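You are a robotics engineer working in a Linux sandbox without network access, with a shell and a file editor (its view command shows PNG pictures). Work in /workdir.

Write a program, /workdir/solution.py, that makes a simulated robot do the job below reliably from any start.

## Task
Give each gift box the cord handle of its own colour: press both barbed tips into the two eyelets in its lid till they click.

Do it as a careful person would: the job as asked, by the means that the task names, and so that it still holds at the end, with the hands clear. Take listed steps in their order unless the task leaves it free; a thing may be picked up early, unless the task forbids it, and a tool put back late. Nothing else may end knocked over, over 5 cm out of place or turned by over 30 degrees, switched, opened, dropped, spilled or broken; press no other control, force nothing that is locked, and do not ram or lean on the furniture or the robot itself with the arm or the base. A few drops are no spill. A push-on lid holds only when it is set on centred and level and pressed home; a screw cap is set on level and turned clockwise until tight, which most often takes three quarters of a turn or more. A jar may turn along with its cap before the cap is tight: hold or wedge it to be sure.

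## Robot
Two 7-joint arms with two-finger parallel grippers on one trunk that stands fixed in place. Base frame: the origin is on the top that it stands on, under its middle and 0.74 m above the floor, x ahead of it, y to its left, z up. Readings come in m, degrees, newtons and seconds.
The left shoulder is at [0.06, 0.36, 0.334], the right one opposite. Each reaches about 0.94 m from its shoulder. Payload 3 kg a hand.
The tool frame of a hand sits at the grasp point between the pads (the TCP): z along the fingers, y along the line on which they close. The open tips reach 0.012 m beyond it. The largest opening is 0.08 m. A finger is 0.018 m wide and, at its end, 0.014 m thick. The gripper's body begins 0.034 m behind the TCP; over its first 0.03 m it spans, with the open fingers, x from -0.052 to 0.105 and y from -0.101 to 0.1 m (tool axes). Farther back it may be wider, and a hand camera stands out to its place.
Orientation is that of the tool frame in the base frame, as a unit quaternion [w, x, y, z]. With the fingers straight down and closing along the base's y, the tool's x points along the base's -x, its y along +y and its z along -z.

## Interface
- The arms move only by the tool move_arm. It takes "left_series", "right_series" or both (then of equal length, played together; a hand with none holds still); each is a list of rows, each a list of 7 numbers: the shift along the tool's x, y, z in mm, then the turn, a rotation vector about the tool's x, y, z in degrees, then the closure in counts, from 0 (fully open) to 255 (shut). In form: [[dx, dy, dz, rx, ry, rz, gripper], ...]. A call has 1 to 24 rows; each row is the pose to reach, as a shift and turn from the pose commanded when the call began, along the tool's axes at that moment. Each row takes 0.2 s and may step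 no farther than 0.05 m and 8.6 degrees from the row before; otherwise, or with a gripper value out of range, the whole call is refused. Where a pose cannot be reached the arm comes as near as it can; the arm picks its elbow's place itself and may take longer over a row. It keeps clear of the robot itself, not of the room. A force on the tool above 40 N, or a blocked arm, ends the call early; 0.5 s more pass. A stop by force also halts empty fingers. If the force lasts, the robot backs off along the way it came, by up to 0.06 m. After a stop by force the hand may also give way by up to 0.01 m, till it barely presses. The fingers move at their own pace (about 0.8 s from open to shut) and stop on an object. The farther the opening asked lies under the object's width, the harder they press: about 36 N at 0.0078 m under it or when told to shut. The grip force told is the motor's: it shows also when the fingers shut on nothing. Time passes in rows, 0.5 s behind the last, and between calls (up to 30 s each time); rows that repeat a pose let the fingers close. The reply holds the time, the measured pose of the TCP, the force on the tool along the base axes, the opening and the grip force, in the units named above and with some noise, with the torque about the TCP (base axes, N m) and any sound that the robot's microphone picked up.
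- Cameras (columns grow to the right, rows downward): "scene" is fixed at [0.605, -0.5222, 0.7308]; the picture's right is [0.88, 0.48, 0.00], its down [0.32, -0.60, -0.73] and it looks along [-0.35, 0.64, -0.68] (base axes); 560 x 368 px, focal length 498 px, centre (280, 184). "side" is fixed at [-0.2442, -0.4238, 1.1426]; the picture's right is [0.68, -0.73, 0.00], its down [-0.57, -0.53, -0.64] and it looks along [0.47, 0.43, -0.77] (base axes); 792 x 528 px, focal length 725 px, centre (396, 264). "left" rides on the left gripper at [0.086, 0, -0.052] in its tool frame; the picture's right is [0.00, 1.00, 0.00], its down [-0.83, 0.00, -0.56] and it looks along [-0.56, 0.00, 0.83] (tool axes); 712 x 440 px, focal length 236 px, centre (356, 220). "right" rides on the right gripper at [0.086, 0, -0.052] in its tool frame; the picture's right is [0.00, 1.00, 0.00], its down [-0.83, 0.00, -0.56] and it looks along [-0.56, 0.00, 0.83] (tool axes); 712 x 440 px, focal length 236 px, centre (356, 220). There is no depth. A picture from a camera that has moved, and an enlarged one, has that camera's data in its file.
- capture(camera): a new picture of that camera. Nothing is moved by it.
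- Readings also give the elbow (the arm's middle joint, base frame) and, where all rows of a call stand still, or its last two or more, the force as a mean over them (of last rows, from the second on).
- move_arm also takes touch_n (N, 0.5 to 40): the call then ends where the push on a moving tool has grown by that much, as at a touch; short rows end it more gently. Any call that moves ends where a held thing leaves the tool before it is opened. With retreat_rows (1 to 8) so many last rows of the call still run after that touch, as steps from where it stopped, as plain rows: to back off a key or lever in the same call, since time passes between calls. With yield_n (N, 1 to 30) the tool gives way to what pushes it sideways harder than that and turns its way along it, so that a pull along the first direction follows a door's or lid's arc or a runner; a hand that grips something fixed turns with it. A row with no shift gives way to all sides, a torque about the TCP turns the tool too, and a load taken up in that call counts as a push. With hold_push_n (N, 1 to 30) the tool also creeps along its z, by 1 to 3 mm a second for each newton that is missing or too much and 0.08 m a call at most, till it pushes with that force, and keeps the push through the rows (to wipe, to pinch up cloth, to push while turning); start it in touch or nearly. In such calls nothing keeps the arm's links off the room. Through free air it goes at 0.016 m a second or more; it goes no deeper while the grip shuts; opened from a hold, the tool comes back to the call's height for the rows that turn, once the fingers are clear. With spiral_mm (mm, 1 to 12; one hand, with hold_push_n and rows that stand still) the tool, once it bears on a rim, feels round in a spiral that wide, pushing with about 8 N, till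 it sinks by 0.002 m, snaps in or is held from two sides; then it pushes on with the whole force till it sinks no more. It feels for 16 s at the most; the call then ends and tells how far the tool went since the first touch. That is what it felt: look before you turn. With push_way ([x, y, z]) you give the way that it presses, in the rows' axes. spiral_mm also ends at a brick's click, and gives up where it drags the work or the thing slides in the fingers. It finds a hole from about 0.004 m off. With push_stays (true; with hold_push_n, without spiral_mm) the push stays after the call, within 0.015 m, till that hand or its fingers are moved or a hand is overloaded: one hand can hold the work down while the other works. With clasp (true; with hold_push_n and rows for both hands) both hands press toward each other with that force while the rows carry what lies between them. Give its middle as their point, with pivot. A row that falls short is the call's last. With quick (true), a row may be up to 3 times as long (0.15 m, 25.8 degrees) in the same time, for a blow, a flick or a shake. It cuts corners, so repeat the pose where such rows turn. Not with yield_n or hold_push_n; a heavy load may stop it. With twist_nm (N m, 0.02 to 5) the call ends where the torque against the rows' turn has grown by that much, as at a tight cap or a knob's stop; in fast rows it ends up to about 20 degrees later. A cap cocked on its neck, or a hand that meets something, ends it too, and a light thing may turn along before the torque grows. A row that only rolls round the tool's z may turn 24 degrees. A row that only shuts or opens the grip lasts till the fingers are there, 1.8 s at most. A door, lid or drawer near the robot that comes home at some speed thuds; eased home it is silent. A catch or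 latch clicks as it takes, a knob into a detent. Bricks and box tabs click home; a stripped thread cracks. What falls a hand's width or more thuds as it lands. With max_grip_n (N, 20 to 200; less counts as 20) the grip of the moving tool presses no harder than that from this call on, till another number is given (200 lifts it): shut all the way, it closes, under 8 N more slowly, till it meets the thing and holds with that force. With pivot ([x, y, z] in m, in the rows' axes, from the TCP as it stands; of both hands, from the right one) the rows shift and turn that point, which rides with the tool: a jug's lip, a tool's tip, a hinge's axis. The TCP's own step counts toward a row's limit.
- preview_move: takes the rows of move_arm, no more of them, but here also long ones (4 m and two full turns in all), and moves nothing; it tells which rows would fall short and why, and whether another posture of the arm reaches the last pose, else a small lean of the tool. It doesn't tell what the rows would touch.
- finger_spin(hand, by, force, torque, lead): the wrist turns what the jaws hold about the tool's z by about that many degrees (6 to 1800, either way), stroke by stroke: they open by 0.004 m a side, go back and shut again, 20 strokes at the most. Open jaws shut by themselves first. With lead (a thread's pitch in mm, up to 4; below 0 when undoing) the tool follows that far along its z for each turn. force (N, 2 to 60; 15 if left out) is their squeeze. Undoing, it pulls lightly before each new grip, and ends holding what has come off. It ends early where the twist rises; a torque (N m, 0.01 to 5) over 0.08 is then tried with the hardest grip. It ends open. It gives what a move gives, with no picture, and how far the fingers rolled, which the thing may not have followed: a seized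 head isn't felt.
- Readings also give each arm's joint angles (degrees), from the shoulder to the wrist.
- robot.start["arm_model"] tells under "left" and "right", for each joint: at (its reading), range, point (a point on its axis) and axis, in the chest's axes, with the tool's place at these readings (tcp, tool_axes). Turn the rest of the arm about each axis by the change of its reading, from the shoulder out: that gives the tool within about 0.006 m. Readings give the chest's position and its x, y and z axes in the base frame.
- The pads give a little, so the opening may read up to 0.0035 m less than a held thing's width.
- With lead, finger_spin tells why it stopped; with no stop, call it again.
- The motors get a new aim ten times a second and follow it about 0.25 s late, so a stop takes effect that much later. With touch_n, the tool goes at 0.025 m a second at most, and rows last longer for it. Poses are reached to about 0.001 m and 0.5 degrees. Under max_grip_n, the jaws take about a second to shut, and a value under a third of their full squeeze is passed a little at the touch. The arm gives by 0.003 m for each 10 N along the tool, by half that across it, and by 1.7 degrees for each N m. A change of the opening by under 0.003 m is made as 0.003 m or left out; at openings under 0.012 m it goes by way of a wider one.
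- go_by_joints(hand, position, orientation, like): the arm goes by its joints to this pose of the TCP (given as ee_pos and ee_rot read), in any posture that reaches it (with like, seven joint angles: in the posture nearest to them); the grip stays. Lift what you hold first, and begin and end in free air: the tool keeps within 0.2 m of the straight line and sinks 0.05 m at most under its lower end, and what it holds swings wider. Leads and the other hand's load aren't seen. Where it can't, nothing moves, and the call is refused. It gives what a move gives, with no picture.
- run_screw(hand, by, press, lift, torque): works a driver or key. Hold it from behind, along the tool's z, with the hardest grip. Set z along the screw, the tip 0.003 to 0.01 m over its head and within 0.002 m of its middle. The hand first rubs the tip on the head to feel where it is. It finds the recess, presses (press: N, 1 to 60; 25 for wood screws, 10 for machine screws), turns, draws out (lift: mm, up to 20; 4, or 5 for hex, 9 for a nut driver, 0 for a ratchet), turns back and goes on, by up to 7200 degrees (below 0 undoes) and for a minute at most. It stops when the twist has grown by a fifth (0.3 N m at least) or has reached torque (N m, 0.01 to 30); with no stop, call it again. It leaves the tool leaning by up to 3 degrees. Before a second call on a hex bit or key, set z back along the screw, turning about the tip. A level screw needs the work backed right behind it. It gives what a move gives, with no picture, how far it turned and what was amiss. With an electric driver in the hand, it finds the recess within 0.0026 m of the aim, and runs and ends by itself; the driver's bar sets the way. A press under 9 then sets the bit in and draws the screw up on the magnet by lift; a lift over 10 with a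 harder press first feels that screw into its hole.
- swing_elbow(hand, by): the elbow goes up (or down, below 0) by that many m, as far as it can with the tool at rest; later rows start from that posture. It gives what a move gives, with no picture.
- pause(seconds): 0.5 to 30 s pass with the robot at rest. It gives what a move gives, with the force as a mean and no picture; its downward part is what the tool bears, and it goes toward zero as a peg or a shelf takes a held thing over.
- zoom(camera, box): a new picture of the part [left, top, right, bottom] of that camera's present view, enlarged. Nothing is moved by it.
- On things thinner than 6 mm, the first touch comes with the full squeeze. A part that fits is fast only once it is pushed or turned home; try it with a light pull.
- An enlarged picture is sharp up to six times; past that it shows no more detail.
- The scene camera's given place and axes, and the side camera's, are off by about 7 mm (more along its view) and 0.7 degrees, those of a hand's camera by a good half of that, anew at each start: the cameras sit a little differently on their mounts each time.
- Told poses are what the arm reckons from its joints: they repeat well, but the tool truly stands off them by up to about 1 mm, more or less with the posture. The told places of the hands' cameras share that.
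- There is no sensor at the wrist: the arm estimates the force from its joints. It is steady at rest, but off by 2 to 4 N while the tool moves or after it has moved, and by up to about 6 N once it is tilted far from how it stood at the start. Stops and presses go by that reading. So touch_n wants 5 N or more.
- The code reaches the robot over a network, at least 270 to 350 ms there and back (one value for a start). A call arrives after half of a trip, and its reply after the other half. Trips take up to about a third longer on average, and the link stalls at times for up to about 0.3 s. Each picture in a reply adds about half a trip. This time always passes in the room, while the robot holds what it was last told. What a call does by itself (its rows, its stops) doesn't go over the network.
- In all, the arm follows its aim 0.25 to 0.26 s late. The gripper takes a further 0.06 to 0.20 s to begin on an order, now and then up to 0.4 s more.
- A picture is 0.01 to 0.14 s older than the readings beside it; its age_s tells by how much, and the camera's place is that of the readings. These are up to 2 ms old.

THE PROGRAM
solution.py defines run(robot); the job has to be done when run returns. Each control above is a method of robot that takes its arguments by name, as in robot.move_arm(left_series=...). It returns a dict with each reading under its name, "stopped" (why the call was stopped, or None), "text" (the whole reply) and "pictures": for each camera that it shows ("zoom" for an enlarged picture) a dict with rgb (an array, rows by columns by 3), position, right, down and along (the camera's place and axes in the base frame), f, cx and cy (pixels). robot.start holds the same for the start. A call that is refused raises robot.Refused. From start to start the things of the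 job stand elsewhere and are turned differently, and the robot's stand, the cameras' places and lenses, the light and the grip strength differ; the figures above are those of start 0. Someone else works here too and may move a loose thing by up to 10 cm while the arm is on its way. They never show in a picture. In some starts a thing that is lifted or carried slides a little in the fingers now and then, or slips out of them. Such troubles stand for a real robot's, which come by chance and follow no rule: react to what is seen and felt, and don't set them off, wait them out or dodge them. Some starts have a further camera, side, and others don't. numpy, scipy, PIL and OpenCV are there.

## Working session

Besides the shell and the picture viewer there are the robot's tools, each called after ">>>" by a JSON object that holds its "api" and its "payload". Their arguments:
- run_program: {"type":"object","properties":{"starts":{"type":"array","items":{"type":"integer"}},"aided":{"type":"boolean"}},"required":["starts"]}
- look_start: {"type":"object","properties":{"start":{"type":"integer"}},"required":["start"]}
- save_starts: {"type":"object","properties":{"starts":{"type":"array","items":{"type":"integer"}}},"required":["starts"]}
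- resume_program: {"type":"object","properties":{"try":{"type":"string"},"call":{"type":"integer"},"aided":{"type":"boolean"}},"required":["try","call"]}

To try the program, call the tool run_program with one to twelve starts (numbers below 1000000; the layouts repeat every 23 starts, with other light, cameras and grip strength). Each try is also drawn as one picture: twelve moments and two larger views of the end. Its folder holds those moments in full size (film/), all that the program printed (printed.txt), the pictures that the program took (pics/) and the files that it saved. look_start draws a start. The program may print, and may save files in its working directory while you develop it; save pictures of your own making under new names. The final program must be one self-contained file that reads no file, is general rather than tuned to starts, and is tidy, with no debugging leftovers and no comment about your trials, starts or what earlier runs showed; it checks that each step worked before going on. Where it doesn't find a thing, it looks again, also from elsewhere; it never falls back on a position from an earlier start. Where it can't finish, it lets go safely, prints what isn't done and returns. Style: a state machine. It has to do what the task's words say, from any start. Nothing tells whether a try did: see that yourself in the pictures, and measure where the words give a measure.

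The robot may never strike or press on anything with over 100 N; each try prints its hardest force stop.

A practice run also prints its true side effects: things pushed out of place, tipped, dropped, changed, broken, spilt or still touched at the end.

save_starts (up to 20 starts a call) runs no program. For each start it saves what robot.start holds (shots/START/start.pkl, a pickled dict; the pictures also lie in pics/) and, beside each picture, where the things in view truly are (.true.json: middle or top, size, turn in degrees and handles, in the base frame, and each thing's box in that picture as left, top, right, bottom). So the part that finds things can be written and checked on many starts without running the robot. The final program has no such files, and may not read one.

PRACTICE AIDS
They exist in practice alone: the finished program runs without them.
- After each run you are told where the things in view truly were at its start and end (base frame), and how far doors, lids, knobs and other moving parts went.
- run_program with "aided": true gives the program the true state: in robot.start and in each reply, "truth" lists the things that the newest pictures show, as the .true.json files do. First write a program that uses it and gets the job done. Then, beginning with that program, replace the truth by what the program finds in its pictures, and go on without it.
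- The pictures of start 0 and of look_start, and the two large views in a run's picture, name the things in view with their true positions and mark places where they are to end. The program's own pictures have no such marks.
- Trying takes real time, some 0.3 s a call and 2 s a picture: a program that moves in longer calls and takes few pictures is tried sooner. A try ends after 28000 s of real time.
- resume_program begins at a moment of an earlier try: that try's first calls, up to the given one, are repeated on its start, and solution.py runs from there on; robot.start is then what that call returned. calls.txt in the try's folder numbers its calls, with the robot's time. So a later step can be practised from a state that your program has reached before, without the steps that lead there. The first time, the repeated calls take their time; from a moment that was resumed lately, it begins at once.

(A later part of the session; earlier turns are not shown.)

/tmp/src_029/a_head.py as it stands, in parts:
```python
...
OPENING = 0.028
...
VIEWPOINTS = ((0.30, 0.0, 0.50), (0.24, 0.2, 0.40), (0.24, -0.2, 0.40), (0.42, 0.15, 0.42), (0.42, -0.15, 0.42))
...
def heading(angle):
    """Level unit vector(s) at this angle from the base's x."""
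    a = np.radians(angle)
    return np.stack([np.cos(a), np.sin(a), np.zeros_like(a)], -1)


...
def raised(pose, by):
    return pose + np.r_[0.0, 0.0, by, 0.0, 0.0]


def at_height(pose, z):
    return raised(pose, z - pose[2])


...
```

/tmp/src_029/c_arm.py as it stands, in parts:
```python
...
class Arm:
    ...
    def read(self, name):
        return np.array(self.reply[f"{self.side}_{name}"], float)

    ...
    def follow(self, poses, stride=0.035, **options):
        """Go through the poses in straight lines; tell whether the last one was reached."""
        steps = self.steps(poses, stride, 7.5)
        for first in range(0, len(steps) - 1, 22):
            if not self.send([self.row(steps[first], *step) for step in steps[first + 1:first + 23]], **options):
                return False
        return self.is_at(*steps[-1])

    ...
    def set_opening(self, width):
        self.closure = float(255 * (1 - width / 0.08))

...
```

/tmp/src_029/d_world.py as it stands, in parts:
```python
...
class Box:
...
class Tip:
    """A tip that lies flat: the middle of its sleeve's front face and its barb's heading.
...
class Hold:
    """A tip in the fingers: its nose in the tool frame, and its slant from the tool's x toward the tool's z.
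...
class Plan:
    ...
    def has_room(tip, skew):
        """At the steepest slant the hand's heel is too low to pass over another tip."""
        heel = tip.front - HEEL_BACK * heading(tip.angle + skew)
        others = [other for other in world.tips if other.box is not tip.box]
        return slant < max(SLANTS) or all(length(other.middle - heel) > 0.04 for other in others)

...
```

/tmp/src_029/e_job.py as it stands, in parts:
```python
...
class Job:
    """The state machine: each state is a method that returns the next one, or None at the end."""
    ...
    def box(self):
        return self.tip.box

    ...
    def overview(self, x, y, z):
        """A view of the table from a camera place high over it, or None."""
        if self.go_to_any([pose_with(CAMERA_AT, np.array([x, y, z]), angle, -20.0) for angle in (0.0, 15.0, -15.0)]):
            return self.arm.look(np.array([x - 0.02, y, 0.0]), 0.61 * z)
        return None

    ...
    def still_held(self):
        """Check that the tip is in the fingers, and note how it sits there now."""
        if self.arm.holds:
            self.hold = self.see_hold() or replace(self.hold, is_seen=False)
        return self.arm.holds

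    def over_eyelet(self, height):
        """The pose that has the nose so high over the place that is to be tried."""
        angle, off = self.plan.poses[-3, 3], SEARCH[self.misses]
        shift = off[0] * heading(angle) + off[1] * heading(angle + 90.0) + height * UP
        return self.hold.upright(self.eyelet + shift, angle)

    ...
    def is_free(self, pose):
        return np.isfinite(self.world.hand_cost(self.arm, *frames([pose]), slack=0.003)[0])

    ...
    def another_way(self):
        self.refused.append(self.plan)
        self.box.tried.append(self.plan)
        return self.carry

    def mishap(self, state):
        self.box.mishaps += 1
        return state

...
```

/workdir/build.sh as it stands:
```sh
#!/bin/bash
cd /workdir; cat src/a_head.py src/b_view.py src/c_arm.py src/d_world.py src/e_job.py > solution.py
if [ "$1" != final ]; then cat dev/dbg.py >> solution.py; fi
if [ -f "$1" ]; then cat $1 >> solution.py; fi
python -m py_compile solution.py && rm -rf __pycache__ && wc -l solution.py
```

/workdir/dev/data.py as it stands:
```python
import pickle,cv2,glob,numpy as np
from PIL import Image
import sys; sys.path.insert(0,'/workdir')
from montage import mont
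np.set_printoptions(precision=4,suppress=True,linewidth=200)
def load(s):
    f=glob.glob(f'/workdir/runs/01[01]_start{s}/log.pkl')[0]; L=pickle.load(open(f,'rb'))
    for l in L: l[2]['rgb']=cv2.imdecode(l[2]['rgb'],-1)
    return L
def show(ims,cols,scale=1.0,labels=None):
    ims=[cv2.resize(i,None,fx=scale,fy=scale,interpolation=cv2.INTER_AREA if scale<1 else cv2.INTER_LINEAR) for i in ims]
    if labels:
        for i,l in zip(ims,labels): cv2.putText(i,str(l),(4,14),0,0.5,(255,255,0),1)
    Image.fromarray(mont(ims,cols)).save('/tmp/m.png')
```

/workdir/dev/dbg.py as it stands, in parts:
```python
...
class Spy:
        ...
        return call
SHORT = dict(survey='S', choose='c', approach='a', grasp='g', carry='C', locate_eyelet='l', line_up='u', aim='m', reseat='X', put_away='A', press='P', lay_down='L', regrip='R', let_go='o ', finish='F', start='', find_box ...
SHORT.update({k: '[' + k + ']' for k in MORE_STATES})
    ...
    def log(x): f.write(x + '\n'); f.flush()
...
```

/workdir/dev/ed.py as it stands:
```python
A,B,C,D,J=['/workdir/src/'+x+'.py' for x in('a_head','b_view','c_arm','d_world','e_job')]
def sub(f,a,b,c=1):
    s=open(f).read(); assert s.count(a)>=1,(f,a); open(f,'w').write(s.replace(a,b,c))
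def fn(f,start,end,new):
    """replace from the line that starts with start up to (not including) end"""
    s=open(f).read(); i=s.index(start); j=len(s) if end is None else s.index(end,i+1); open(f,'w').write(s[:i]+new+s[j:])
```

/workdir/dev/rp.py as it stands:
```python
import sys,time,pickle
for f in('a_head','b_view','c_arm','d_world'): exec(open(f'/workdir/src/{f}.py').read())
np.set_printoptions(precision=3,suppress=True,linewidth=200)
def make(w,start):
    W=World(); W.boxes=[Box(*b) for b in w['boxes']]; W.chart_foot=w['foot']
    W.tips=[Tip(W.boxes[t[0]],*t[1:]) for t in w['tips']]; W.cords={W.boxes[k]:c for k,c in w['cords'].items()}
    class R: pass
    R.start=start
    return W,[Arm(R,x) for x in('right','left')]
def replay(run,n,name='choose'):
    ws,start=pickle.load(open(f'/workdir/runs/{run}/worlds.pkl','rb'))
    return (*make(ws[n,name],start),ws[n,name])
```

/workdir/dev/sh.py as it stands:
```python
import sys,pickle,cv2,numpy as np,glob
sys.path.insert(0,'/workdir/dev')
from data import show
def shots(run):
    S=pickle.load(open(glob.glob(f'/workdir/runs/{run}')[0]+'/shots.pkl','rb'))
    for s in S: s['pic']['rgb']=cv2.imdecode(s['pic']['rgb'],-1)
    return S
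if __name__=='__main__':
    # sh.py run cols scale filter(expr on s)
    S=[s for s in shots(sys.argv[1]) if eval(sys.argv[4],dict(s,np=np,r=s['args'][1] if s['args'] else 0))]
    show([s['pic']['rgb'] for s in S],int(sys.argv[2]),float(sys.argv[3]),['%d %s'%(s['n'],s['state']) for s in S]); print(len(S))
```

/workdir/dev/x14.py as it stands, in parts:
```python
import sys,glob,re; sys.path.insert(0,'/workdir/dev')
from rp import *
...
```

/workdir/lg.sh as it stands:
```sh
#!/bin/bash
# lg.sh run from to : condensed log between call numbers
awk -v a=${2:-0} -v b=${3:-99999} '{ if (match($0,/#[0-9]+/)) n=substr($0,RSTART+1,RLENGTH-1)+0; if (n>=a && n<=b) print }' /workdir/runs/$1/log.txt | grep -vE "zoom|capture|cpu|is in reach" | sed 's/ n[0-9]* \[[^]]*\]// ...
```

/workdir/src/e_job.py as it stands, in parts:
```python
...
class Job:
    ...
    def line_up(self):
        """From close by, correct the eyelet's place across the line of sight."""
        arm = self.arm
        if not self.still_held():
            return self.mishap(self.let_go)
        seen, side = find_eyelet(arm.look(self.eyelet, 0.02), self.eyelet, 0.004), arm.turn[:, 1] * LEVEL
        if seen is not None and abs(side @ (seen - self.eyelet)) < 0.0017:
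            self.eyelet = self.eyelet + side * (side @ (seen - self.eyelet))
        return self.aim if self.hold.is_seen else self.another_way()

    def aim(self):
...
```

View /tmp/m.png

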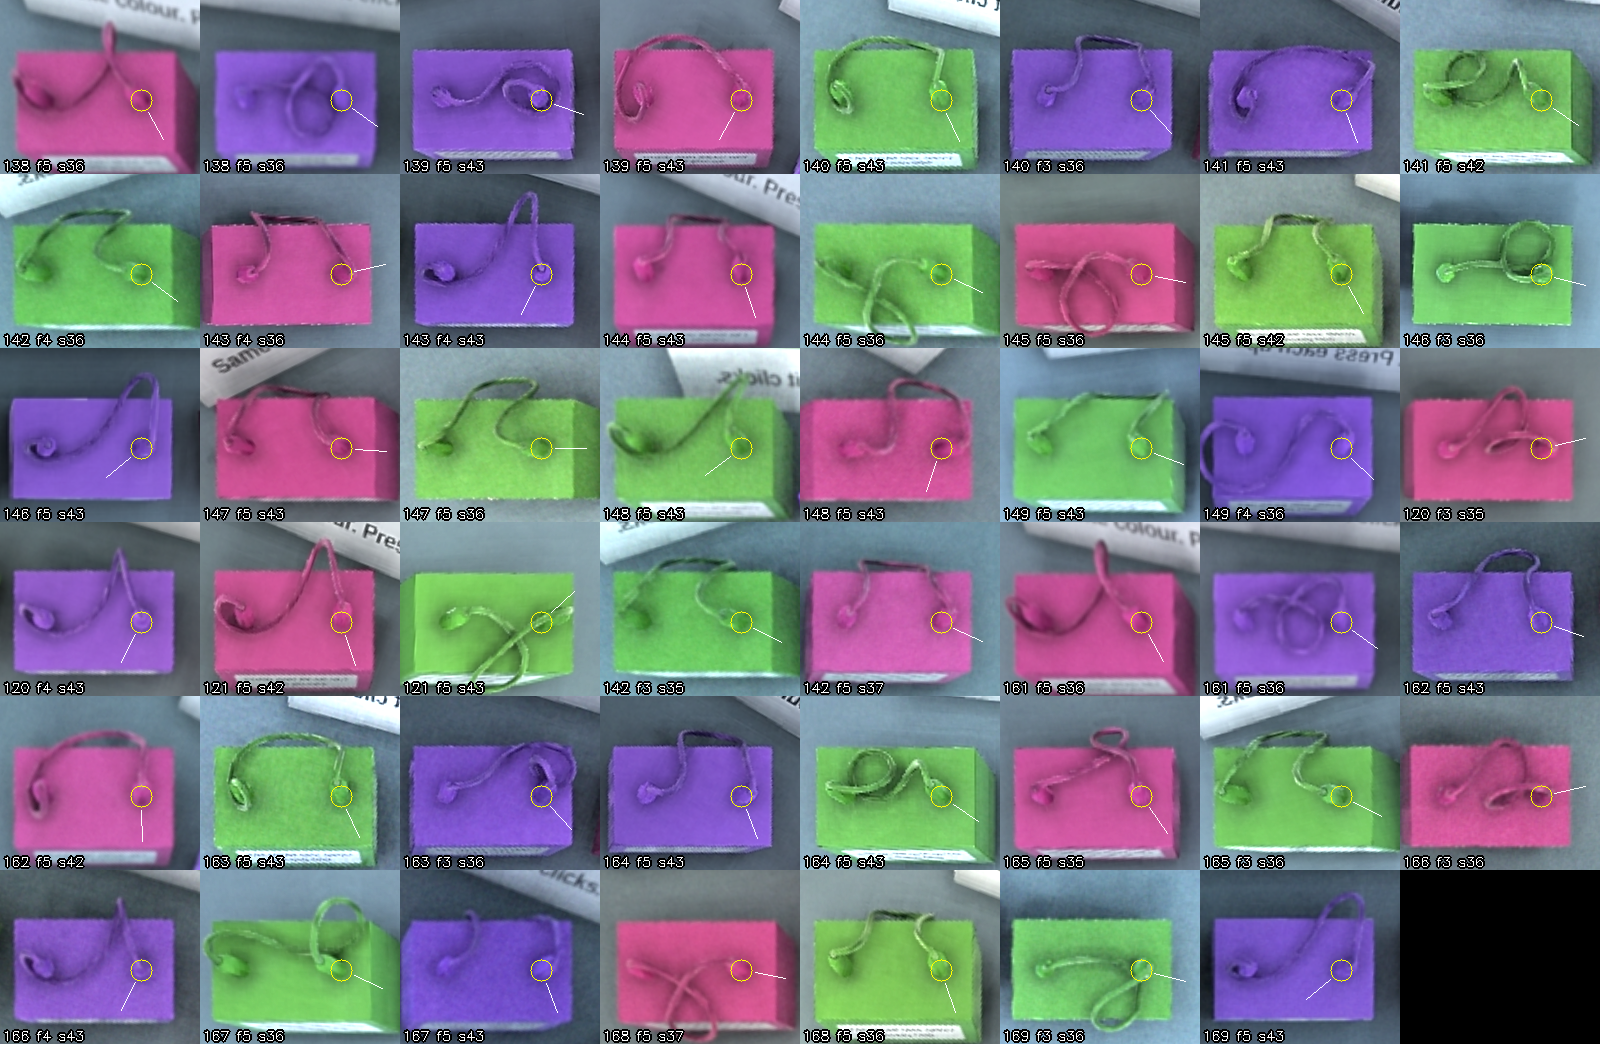

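```bash
cd /workdir; grep -l "def hook" dev/*.py /tmp/*.py 2>/dev/null; ls -t /tmp/*.py | head; f=$(grep -l "def hook" /tmp/*.py dev/e*.py 2>/dev/null | head -1); cat $f | cut -c1-220 | head -60
```

```text
dev/dbg.py
/tmp/t.py
/tmp/p.py
/tmp/d.py
/tmp/e.py
/tmp/a.py
/tmp/fb.py
/tmp/prof.py
/tmp/ed2.py
/tmp/ed1.py
```

```bash
cd /workdir; sed -n '262,266p' runs/029_start163/calls.txt | cut -c1-160; grep -n "REFUSED" runs/029_start163/log.txt | head -3; tail -2 runs/029_start163/calls.txt | cut -c1-100
cat > dev/mkres.py <<'E'
import sys,pickle,base64,zlib,re,numpy as np
# mkres.py stop_after_surveys run:n:state ... -> /tmp/res.py, which restores the job's state at these moments
cases={}
for a in sys.argv[2:]:
    run,n,state=a.split(':'); ws,start=pickle.load(open(f'/workdir/runs/{run}/worlds.pkl','rb')); w=ws[int(n),state]
    t=float(re.search(r'^%s @([\d.]+) #%s$'%(state,n),open(f'/workdir/runs/{run}/log.txt').read(),re.M)[1])
    small={k:start[k] for k in('arm_model','chest position')}; small['lens']={s:(start['pictures'][s]['f'],start['pictures'][s]['rgb'].shape) for s in('left','right')}
    cases[a]=(t,state,w,small)
    rows=[l.split() for l in open(f'/workdir/runs/{run}/calls.txt')]
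    print(a,t,[r[:4] for r in rows if r and r[0].rstrip(':.')==n])
open('/tmp/res.py','w').write('''
import base64, zlib
CASES = pickle.loads(zlib.decompress(base64.b64decode(%r)))
STOP_AFTER = %s
def hook(spy, cur, log, seq):
    now = spy.start
    name, (t, state, w, small) = min(CASES.items(), key=lambda c: np.abs(np.array(now[c[1][2]['side'] + '_joint angles']) - c[1][2]['joints']).max())
    print('case', name); spy.n = int(name.split(':')[1])
    spy.start = {**now, **small, 'pictures': {s: dict(f=f, rgb=np.zeros(shape, np.uint8)) for s, (f, shape) in small['lens'].items()}}
    def start(job):
        W = job.world; W.boxes = [Box(*b) for b in w['boxes']]; W.chart_foot = w['foot']
        W.tips = [Tip(W.boxes[t[0]], *t[1:]) for t in w['tips']]; W.cords = {W.boxes[k]: c for k, c in w['cords'].items()}
        for arm, m in zip(job.arms, w['mounts']): arm.mount, arm.parked = m, arm.side != w['side']; arm.set_opening(OPENING)
        job.arm = job.arms[w['side'] == 'left']; cur['job'] = job
        if state != 'choose':
            job.arm.set_opening(0.0); job.hold = Hold(*w['hold']); job.tip = Tip(W.boxes[w['box']], np.zeros(3), 0.0); job.taken_at = at_height(job.arm.pose, 0.016)
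        return getattr(job, state)
    Job.start = start
    survey = Job.survey
    def last(job):
        if not job.open_boxes: seq.append('survey'); job.overview(*VIEWPOINTS[0]); return None
        nxt = survey(job)
        return nxt if seq.count('survey') < STOP_AFTER else None
    last.__name__ = 'survey'; Job.survey = last
''' % (base64.b64encode(zlib.compress(pickle.dumps(cases))).decode(), sys.argv[1]))
E
for r in 029_start163 029_start169 028_start139 028_start146 028_start138 029_start120; do echo $r $(grep -A14 "^carry" runs/$r/log.txt | grep -B14 "^locate_eyelet" | grep "^carry\|plan" | sed 's/carry @[0-9.]* //; s/ *plan \([a-z]*\) hue \([-0-9]*\).*/\1\2/' | tr '\n' ' '); done
```

```text
262 466.8 s move_arm
263 467.1 s zoom
264 470.6 s go_by_joints
265 473.7 s go_by_joints
266 474.0 s preview_move
222:    #126 go_by_joints REFUSED it found no way there; nothing moved
302:    #170 go_by_joints REFUSED it found no way there; nothing moved
298 518.1 s go_by_joints
299 520.6 s go_by_joints
029_start163 #41 right129 #82 left129 #122 left-21 #167 left-21 #208 left-76 right-76 #263 right-76
029_start169 #42 right125 left125 #101 left125 right-18 #156 right-18 right-73 #228 right-73 #287 left-18 #302 left-18 right-73 #360 right-73
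028_start139 left-24 #55 left-24 #96 left-24 #137 left-81 #178 left-81 #220 left132 #266 left132
028_start146 #42 right127 #100 left127 right-20 #159 right-20 right-74 #216 right-74 right-20 #274 right-20 right-74 #329 right-74
028_start138 #41 right-79 #99 right-79 #141 left-21 #183 right-21 right130 #249 right130 #290 left130 left130 #322 left130
029_start120 #40 left-87 #82 left-87 left-29 #141 left-29 left-29 #207 left-29 #303 left137 left137 #357 left137
```

```bash
cd /workdir; cat > /tmp/p.py <<'E'
import sys; sys.path.insert(0,'/workdir/dev')
from ed import *
sub('/workdir/dev/mkres.py',"    print(a,t,[r[:4] for r in rows if r and r[0].rstrip(':.')==n])","    print(a,'-> call',[r[0] for r in rows if len(r)>1 and r[0].isdigit() and abs(float(r[1])-t)<0.06][:1],'+',[r[0]+r[3] for r in rows if len(r)>1 and r[0].isdigit() and t<float(r[1])<t+1])")
sub(J,"        return self.aim if self.hold.is_seen else self.another_way()\n",'''        if not self.hold.is_seen:
            return self.another_way()
        return self.brush if any(self.box.seated) and self.hold.is_fit_to_press else self.aim

    def brush(self):
        """Circle the barb round the eyelet just over the lid, so that no slack cord is left under the sleeve."""
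        low = self.over_eyelet(0.0015)
        ring = [low + np.r_[0.01 * heading(low[3] + angle), 0.0, 0.0] for angle in range(-180, 211, 30)]
        way = [raised(low, 0.006), low, *filter(self.is_free, ring), raised(low, 0.003)]
        if self.is_free(low) and self.has_room(way, 0.008):
            self.arm.follow(way, stride=0.012)
        return self.aim if self.still_held() else self.mishap(self.let_go)
''')
sub('/workdir/dev/dbg.py',"look_again='k')","look_again='k', brush='b')")
E
python /tmp/p.py; python dev/mkres.py 1 029_start163:263:carry 029_start169:101:carry 028_start139:96:carry 028_start146:100:carry 028_start138:183:carry 029_start120:82:carry; ./build.sh /tmp/res.py
```

```text
029_start163:263:carry -> call ['260'] + ['261zoom']
029_start169:101:carry -> call ['100'] + ['101zoom']
028_start139:96:carry -> call ['95'] + ['96zoom']
028_start146:100:carry -> call ['99'] + ['100zoom']
028_start138:183:carry -> call ['182'] + ['183zoom']
029_start120:82:carry -> call ['80'] + ['81zoom']
1884 solution.py
```

>>> {"api": "resume_program", "payload": {"try": "029_start169", "call": 101, "aided": true}}

```text
start 169: the program ran to its end; ended at 265 s after 30 calls; force stops 0; side effects: none; picture: runs/030_start169/film.png
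truly, at the start (base frame, m): purple cord handle middle [0.135, -0.011, 0.003]; purple cord tip middle [0.197, 0.039, 0.006], turned -80.0 degrees; purple cord tip middle [0.208, -0.025, 0.006], turned -81.0 degrees; pink cord handle middle [0.093, -0.055, 0.003]; pink cord tip middle [0.153, -0.003, 0.006], turned -61.0 degrees; pink cord tip middle [0.164, -0.059, 0.006], turned -70.0 degrees; green cord handle middle [0.179, 0.12, 0.003]; green cord tip middle [0.242, 0.163, 0.007], turned -79.0 degrees; green cord tip middle [0.253, 0.104, 0.007], turned -79.0 degrees; handle chart middle [0.524, 0.123, 0.113], turned -89.0 degrees; green gift box middle [0.328, -0.054, 0.03], turned -86.0 degrees; pink gift box middle [0.345, 0.085, 0.03], turned -90.0 degrees; purple cord spool middle [0.535, 0.53, 0.045], turned -90.0 degrees; purple gift box middle [0.352, 0.25, 0.03], turned -96.0 degrees
truly, at the end (base frame, m): purple cord handle middle [0.135, -0.011, 0.003]; purple cord tip middle [0.197, 0.039, 0.006], turned -80.0 degrees; purple cord tip middle [0.208, -0.025, 0.006], turned -81.0 degrees; pink cord handle middle [0.093, -0.055, 0.003]; pink cord tip middle [0.153, -0.003, 0.006], turned -61.0 degrees; pink cord tip middle [0.164, -0.059, 0.006], turned -70.0 degrees; green cord handle middle [0.309, -0.067, 0.073]; green cord tip middle [0.33, -0.09, 0.067], turned -122.0 degrees; green cord tip middle [0.325, -0.018, 0.066], turned 29.0 degrees; green gift box middle [0.328, -0.054, 0.03], turned -86.0 degrees; pink gift box middle [0.345, 0.085, 0.03], turned -90.0 degrees; handle chart middle [0.524, 0.123, 0.113], turned -89.0 degrees
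case 029_start169:101:carry
Not done: 2 of 2 tips aren't in the box at [0.35 0.25].
Not done: 2 of 2 tips aren't in the box at [0.35 0.09].
264 s ClubmPo S [0, 0, 2]
```

>>> {"api": "resume_program", "payload": {"try": "029_start163", "call": 261, "aided": true}}

```text
start 163: the program ran to its end; ended at 509 s after 32 calls; force stops 0; side effects: none; picture: runs/031_start163/film.png
truly, at the start (base frame, m): purple cord handle middle [0.226, -0.042, 0.003]; purple cord tip middle [0.286, 0.004, 0.007], turned -76.0 degrees; purple cord tip middle [0.301, -0.054, 0.007], turned -76.0 degrees; pink cord handle middle [0.263, -0.128, 0.003]; pink cord tip middle [0.334, -0.102, 0.007], turned -94.0 degrees; pink cord tip middle [0.331, -0.162, 0.007], turned -94.0 degrees; green cord handle middle [0.213, 0.154, 0.003]; green cord tip middle [0.281, 0.187, 0.007], turned -87.0 degrees; green cord tip middle [0.284, 0.127, 0.007], turned -87.0 degrees; handle chart middle [0.623, 0.034, 0.113], turned -93.0 degrees; green gift box middle [0.438, -0.129, 0.03], turned -106.0 degrees; pink gift box middle [0.43, 0.049, 0.03], turned -108.0 degrees; purple cord spool middle [0.635, 0.48, 0.045], turned -90.0 degrees; purple gift box middle [0.468, 0.207, 0.03], turned -95.0 degrees; green webbing roll middle [0.625, -0.43, 0.013], turned -90.0 degrees
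truly, at the end (base frame, m): purple cord handle middle [0.485, 0.193, 0.073]; purple cord tip middle [0.465, 0.171, 0.066], turned -172.0 degrees; purple cord tip middle [0.471, 0.243, 0.066], turned 10.0 degrees; pink cord handle middle [0.452, 0.065, 0.073]; pink cord tip middle [0.419, 0.015, 0.066], turned 146.0 degrees; pink cord tip middle [0.441, 0.083, 0.066], turned -37.0 degrees; green cord handle middle [0.455, -0.141, 0.07]; green cord tip middle [0.448, -0.094, 0.066], turned 140.0 degrees; green cord tip middle [0.428, -0.163, 0.066], turned -153.0 degrees; pink gift box middle [0.43, 0.049, 0.03], turned -108.0 degrees; green gift box middle [0.438, -0.129, 0.03], turned -106.0 degrees; handle chart middle [0.623, 0.034, 0.113], turned -93.0 degrees
case 029_start163:263:carry
508 s ClubmPo S [2, 2, 2]
```

```bash
cd /workdir; ./lg.sh 030_start169 112 130 170 | grep -v boxes; python dev/x14.py 030 031; cp /tmp/m.png /tmp/a.png; python dev/sh.py 030_start169 4 0.5 "n>=112"; python - <<'E'
from PIL import Image
a=Image.open('/tmp/a.png').crop((0,0,400,174)).resize((800,348)); b=Image.open('/tmp/m.png')
m=Image.new('RGB',(b.size[0],b.size[1]+348)); m.paste(b,(0,0)); m.paste(a,(0,b.size[1])); m.save('/tmp/m.png')
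E
```

```text
 hold [17.3434 0.1006 25.021 ] 36.2 -> [17.3389 -0.3136 25.0156] 36.2 y0.5
 eyelet [ 0.3304 -0.0892 0.0605] felt 0.0605
brush @226.2 #113
 #114 234.1 move_arm l -> [ 0.3283 -0.0988 0.0936] F [-0.8 1.1 1.5] w 0.0112 q [ 44. 51. 32. 88. -42. 103. -190.]
 hold [17.3389 -0.3136 25.0156] 36.2 -> [17.1631 -0.2854 24.7955] 36.2 y0.4
aim @234.1 #115
 #116 237.8 move_arm l -> [ 0.3282 -0.0989 0.0945] F [0.6 2.8 1.1] w 0.0112 q [ 44. 51. 32. 89. -42. 103. -190.]
 hold [17.1631 -0.2854 24.7955] 36.2 -> [16.3689 -0.4237 25.5863] 35.2 y0.4
press @237.8 #117
 #118 241.9 move_arm l -> [ 0.3287 -0.0987 0.088 ] F [-1.6 2.3 2.9] w 0.0112 q [ 44. 51. 32. 89. -43. 102. -190.]
 #119 243.2 move_arm l -> [ 0.3286 -0.0995 0.087 ] F [0.4 0.2 4.5] w 0.0112 q [ 44. 52. 32. 88. -43. 102. -190.]
 #120 244.4 move_arm l -> [ 0.3285 -0.0996 0.0858] F [0.9 1.2 5.1] w 0.0112 q [ 44. 52. 32. 88. -43. 102. -190.]
 #121 245.7 move_arm l -> [ 0.3284 -0.0997 0.0844] F [-0.6 2.5 8. ] w 0.0112 q [ 44. 52. 32. 88. -43. 102. -189.]
 #122 247.0 move_arm l -> [ 0.3286 -0.0997 0.0817] F [-0.6 3.6 10.5] w 0.0112 q [ 45. 52. 32. 88. -43. 102. -189.]
 #123 248.4 move_arm l -> [ 0.3283 -0.0994 0.0808] F [-0.4 1.7 15.5] w 0.0112 q [ 45. 52. 32. 88. -43. 102. -189.]
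 #124 249.9 move_arm l -> [ 0.3282 -0.0997 0.0775] F [-0.9 1.5 15.3] w 0.0112 q [ 45. 53. 31. 88. -43. 102. -189.] <heard: snap>
 #125 251.1 move_arm l -> [ 0.3286 -0.0999 0.0768] F [-2.2 2.6 19.3] w 0.0112 q [ 45. 53. 31. 88. -43. 102. -189.]
 #126 252.4 move_arm l -> [ 0.3286 -0.0998 0.0769] F [ 0.1 -1.2 5.6] w 0.0112 q [ 44. 53. 32. 88. -43. 102. -189.]
 eyelet [ 0.3304 -0.0892 0.0605] felt 0.0605
let_go @252.4 #126
 #127 254.5 move_arm l -> [ 0.3291 -0.0998 0.0775] F [0.7 1.5 3.6] w 0.0279 q [ 45. 53. 31. 88. -43. 102. -189.]
 #128 256.5 move_arm l -> [ 0.3197 -0.1463 0.1359] F [-0.3 1.9 1.8] w 0.0282 q [ 50. 54. 32. 76. -42. 111. -192.]
 #129 257.8 move_arm l -> [ 0.3197 -0.1467 0.2005] F [1.6 0.8 0.5] w 0.0282 q [ 49. 48. 33. 75. -40. 116. -195.]
survey @257.8 #129
 #130 264.5 go_by_joints l -> [ 0.3627 -0.0005 0.4217] F [-1.2 -1. 1.1] w 0.0282 q [ 44. -7. -0. 112. 14. 90. 42.]
8
5
```

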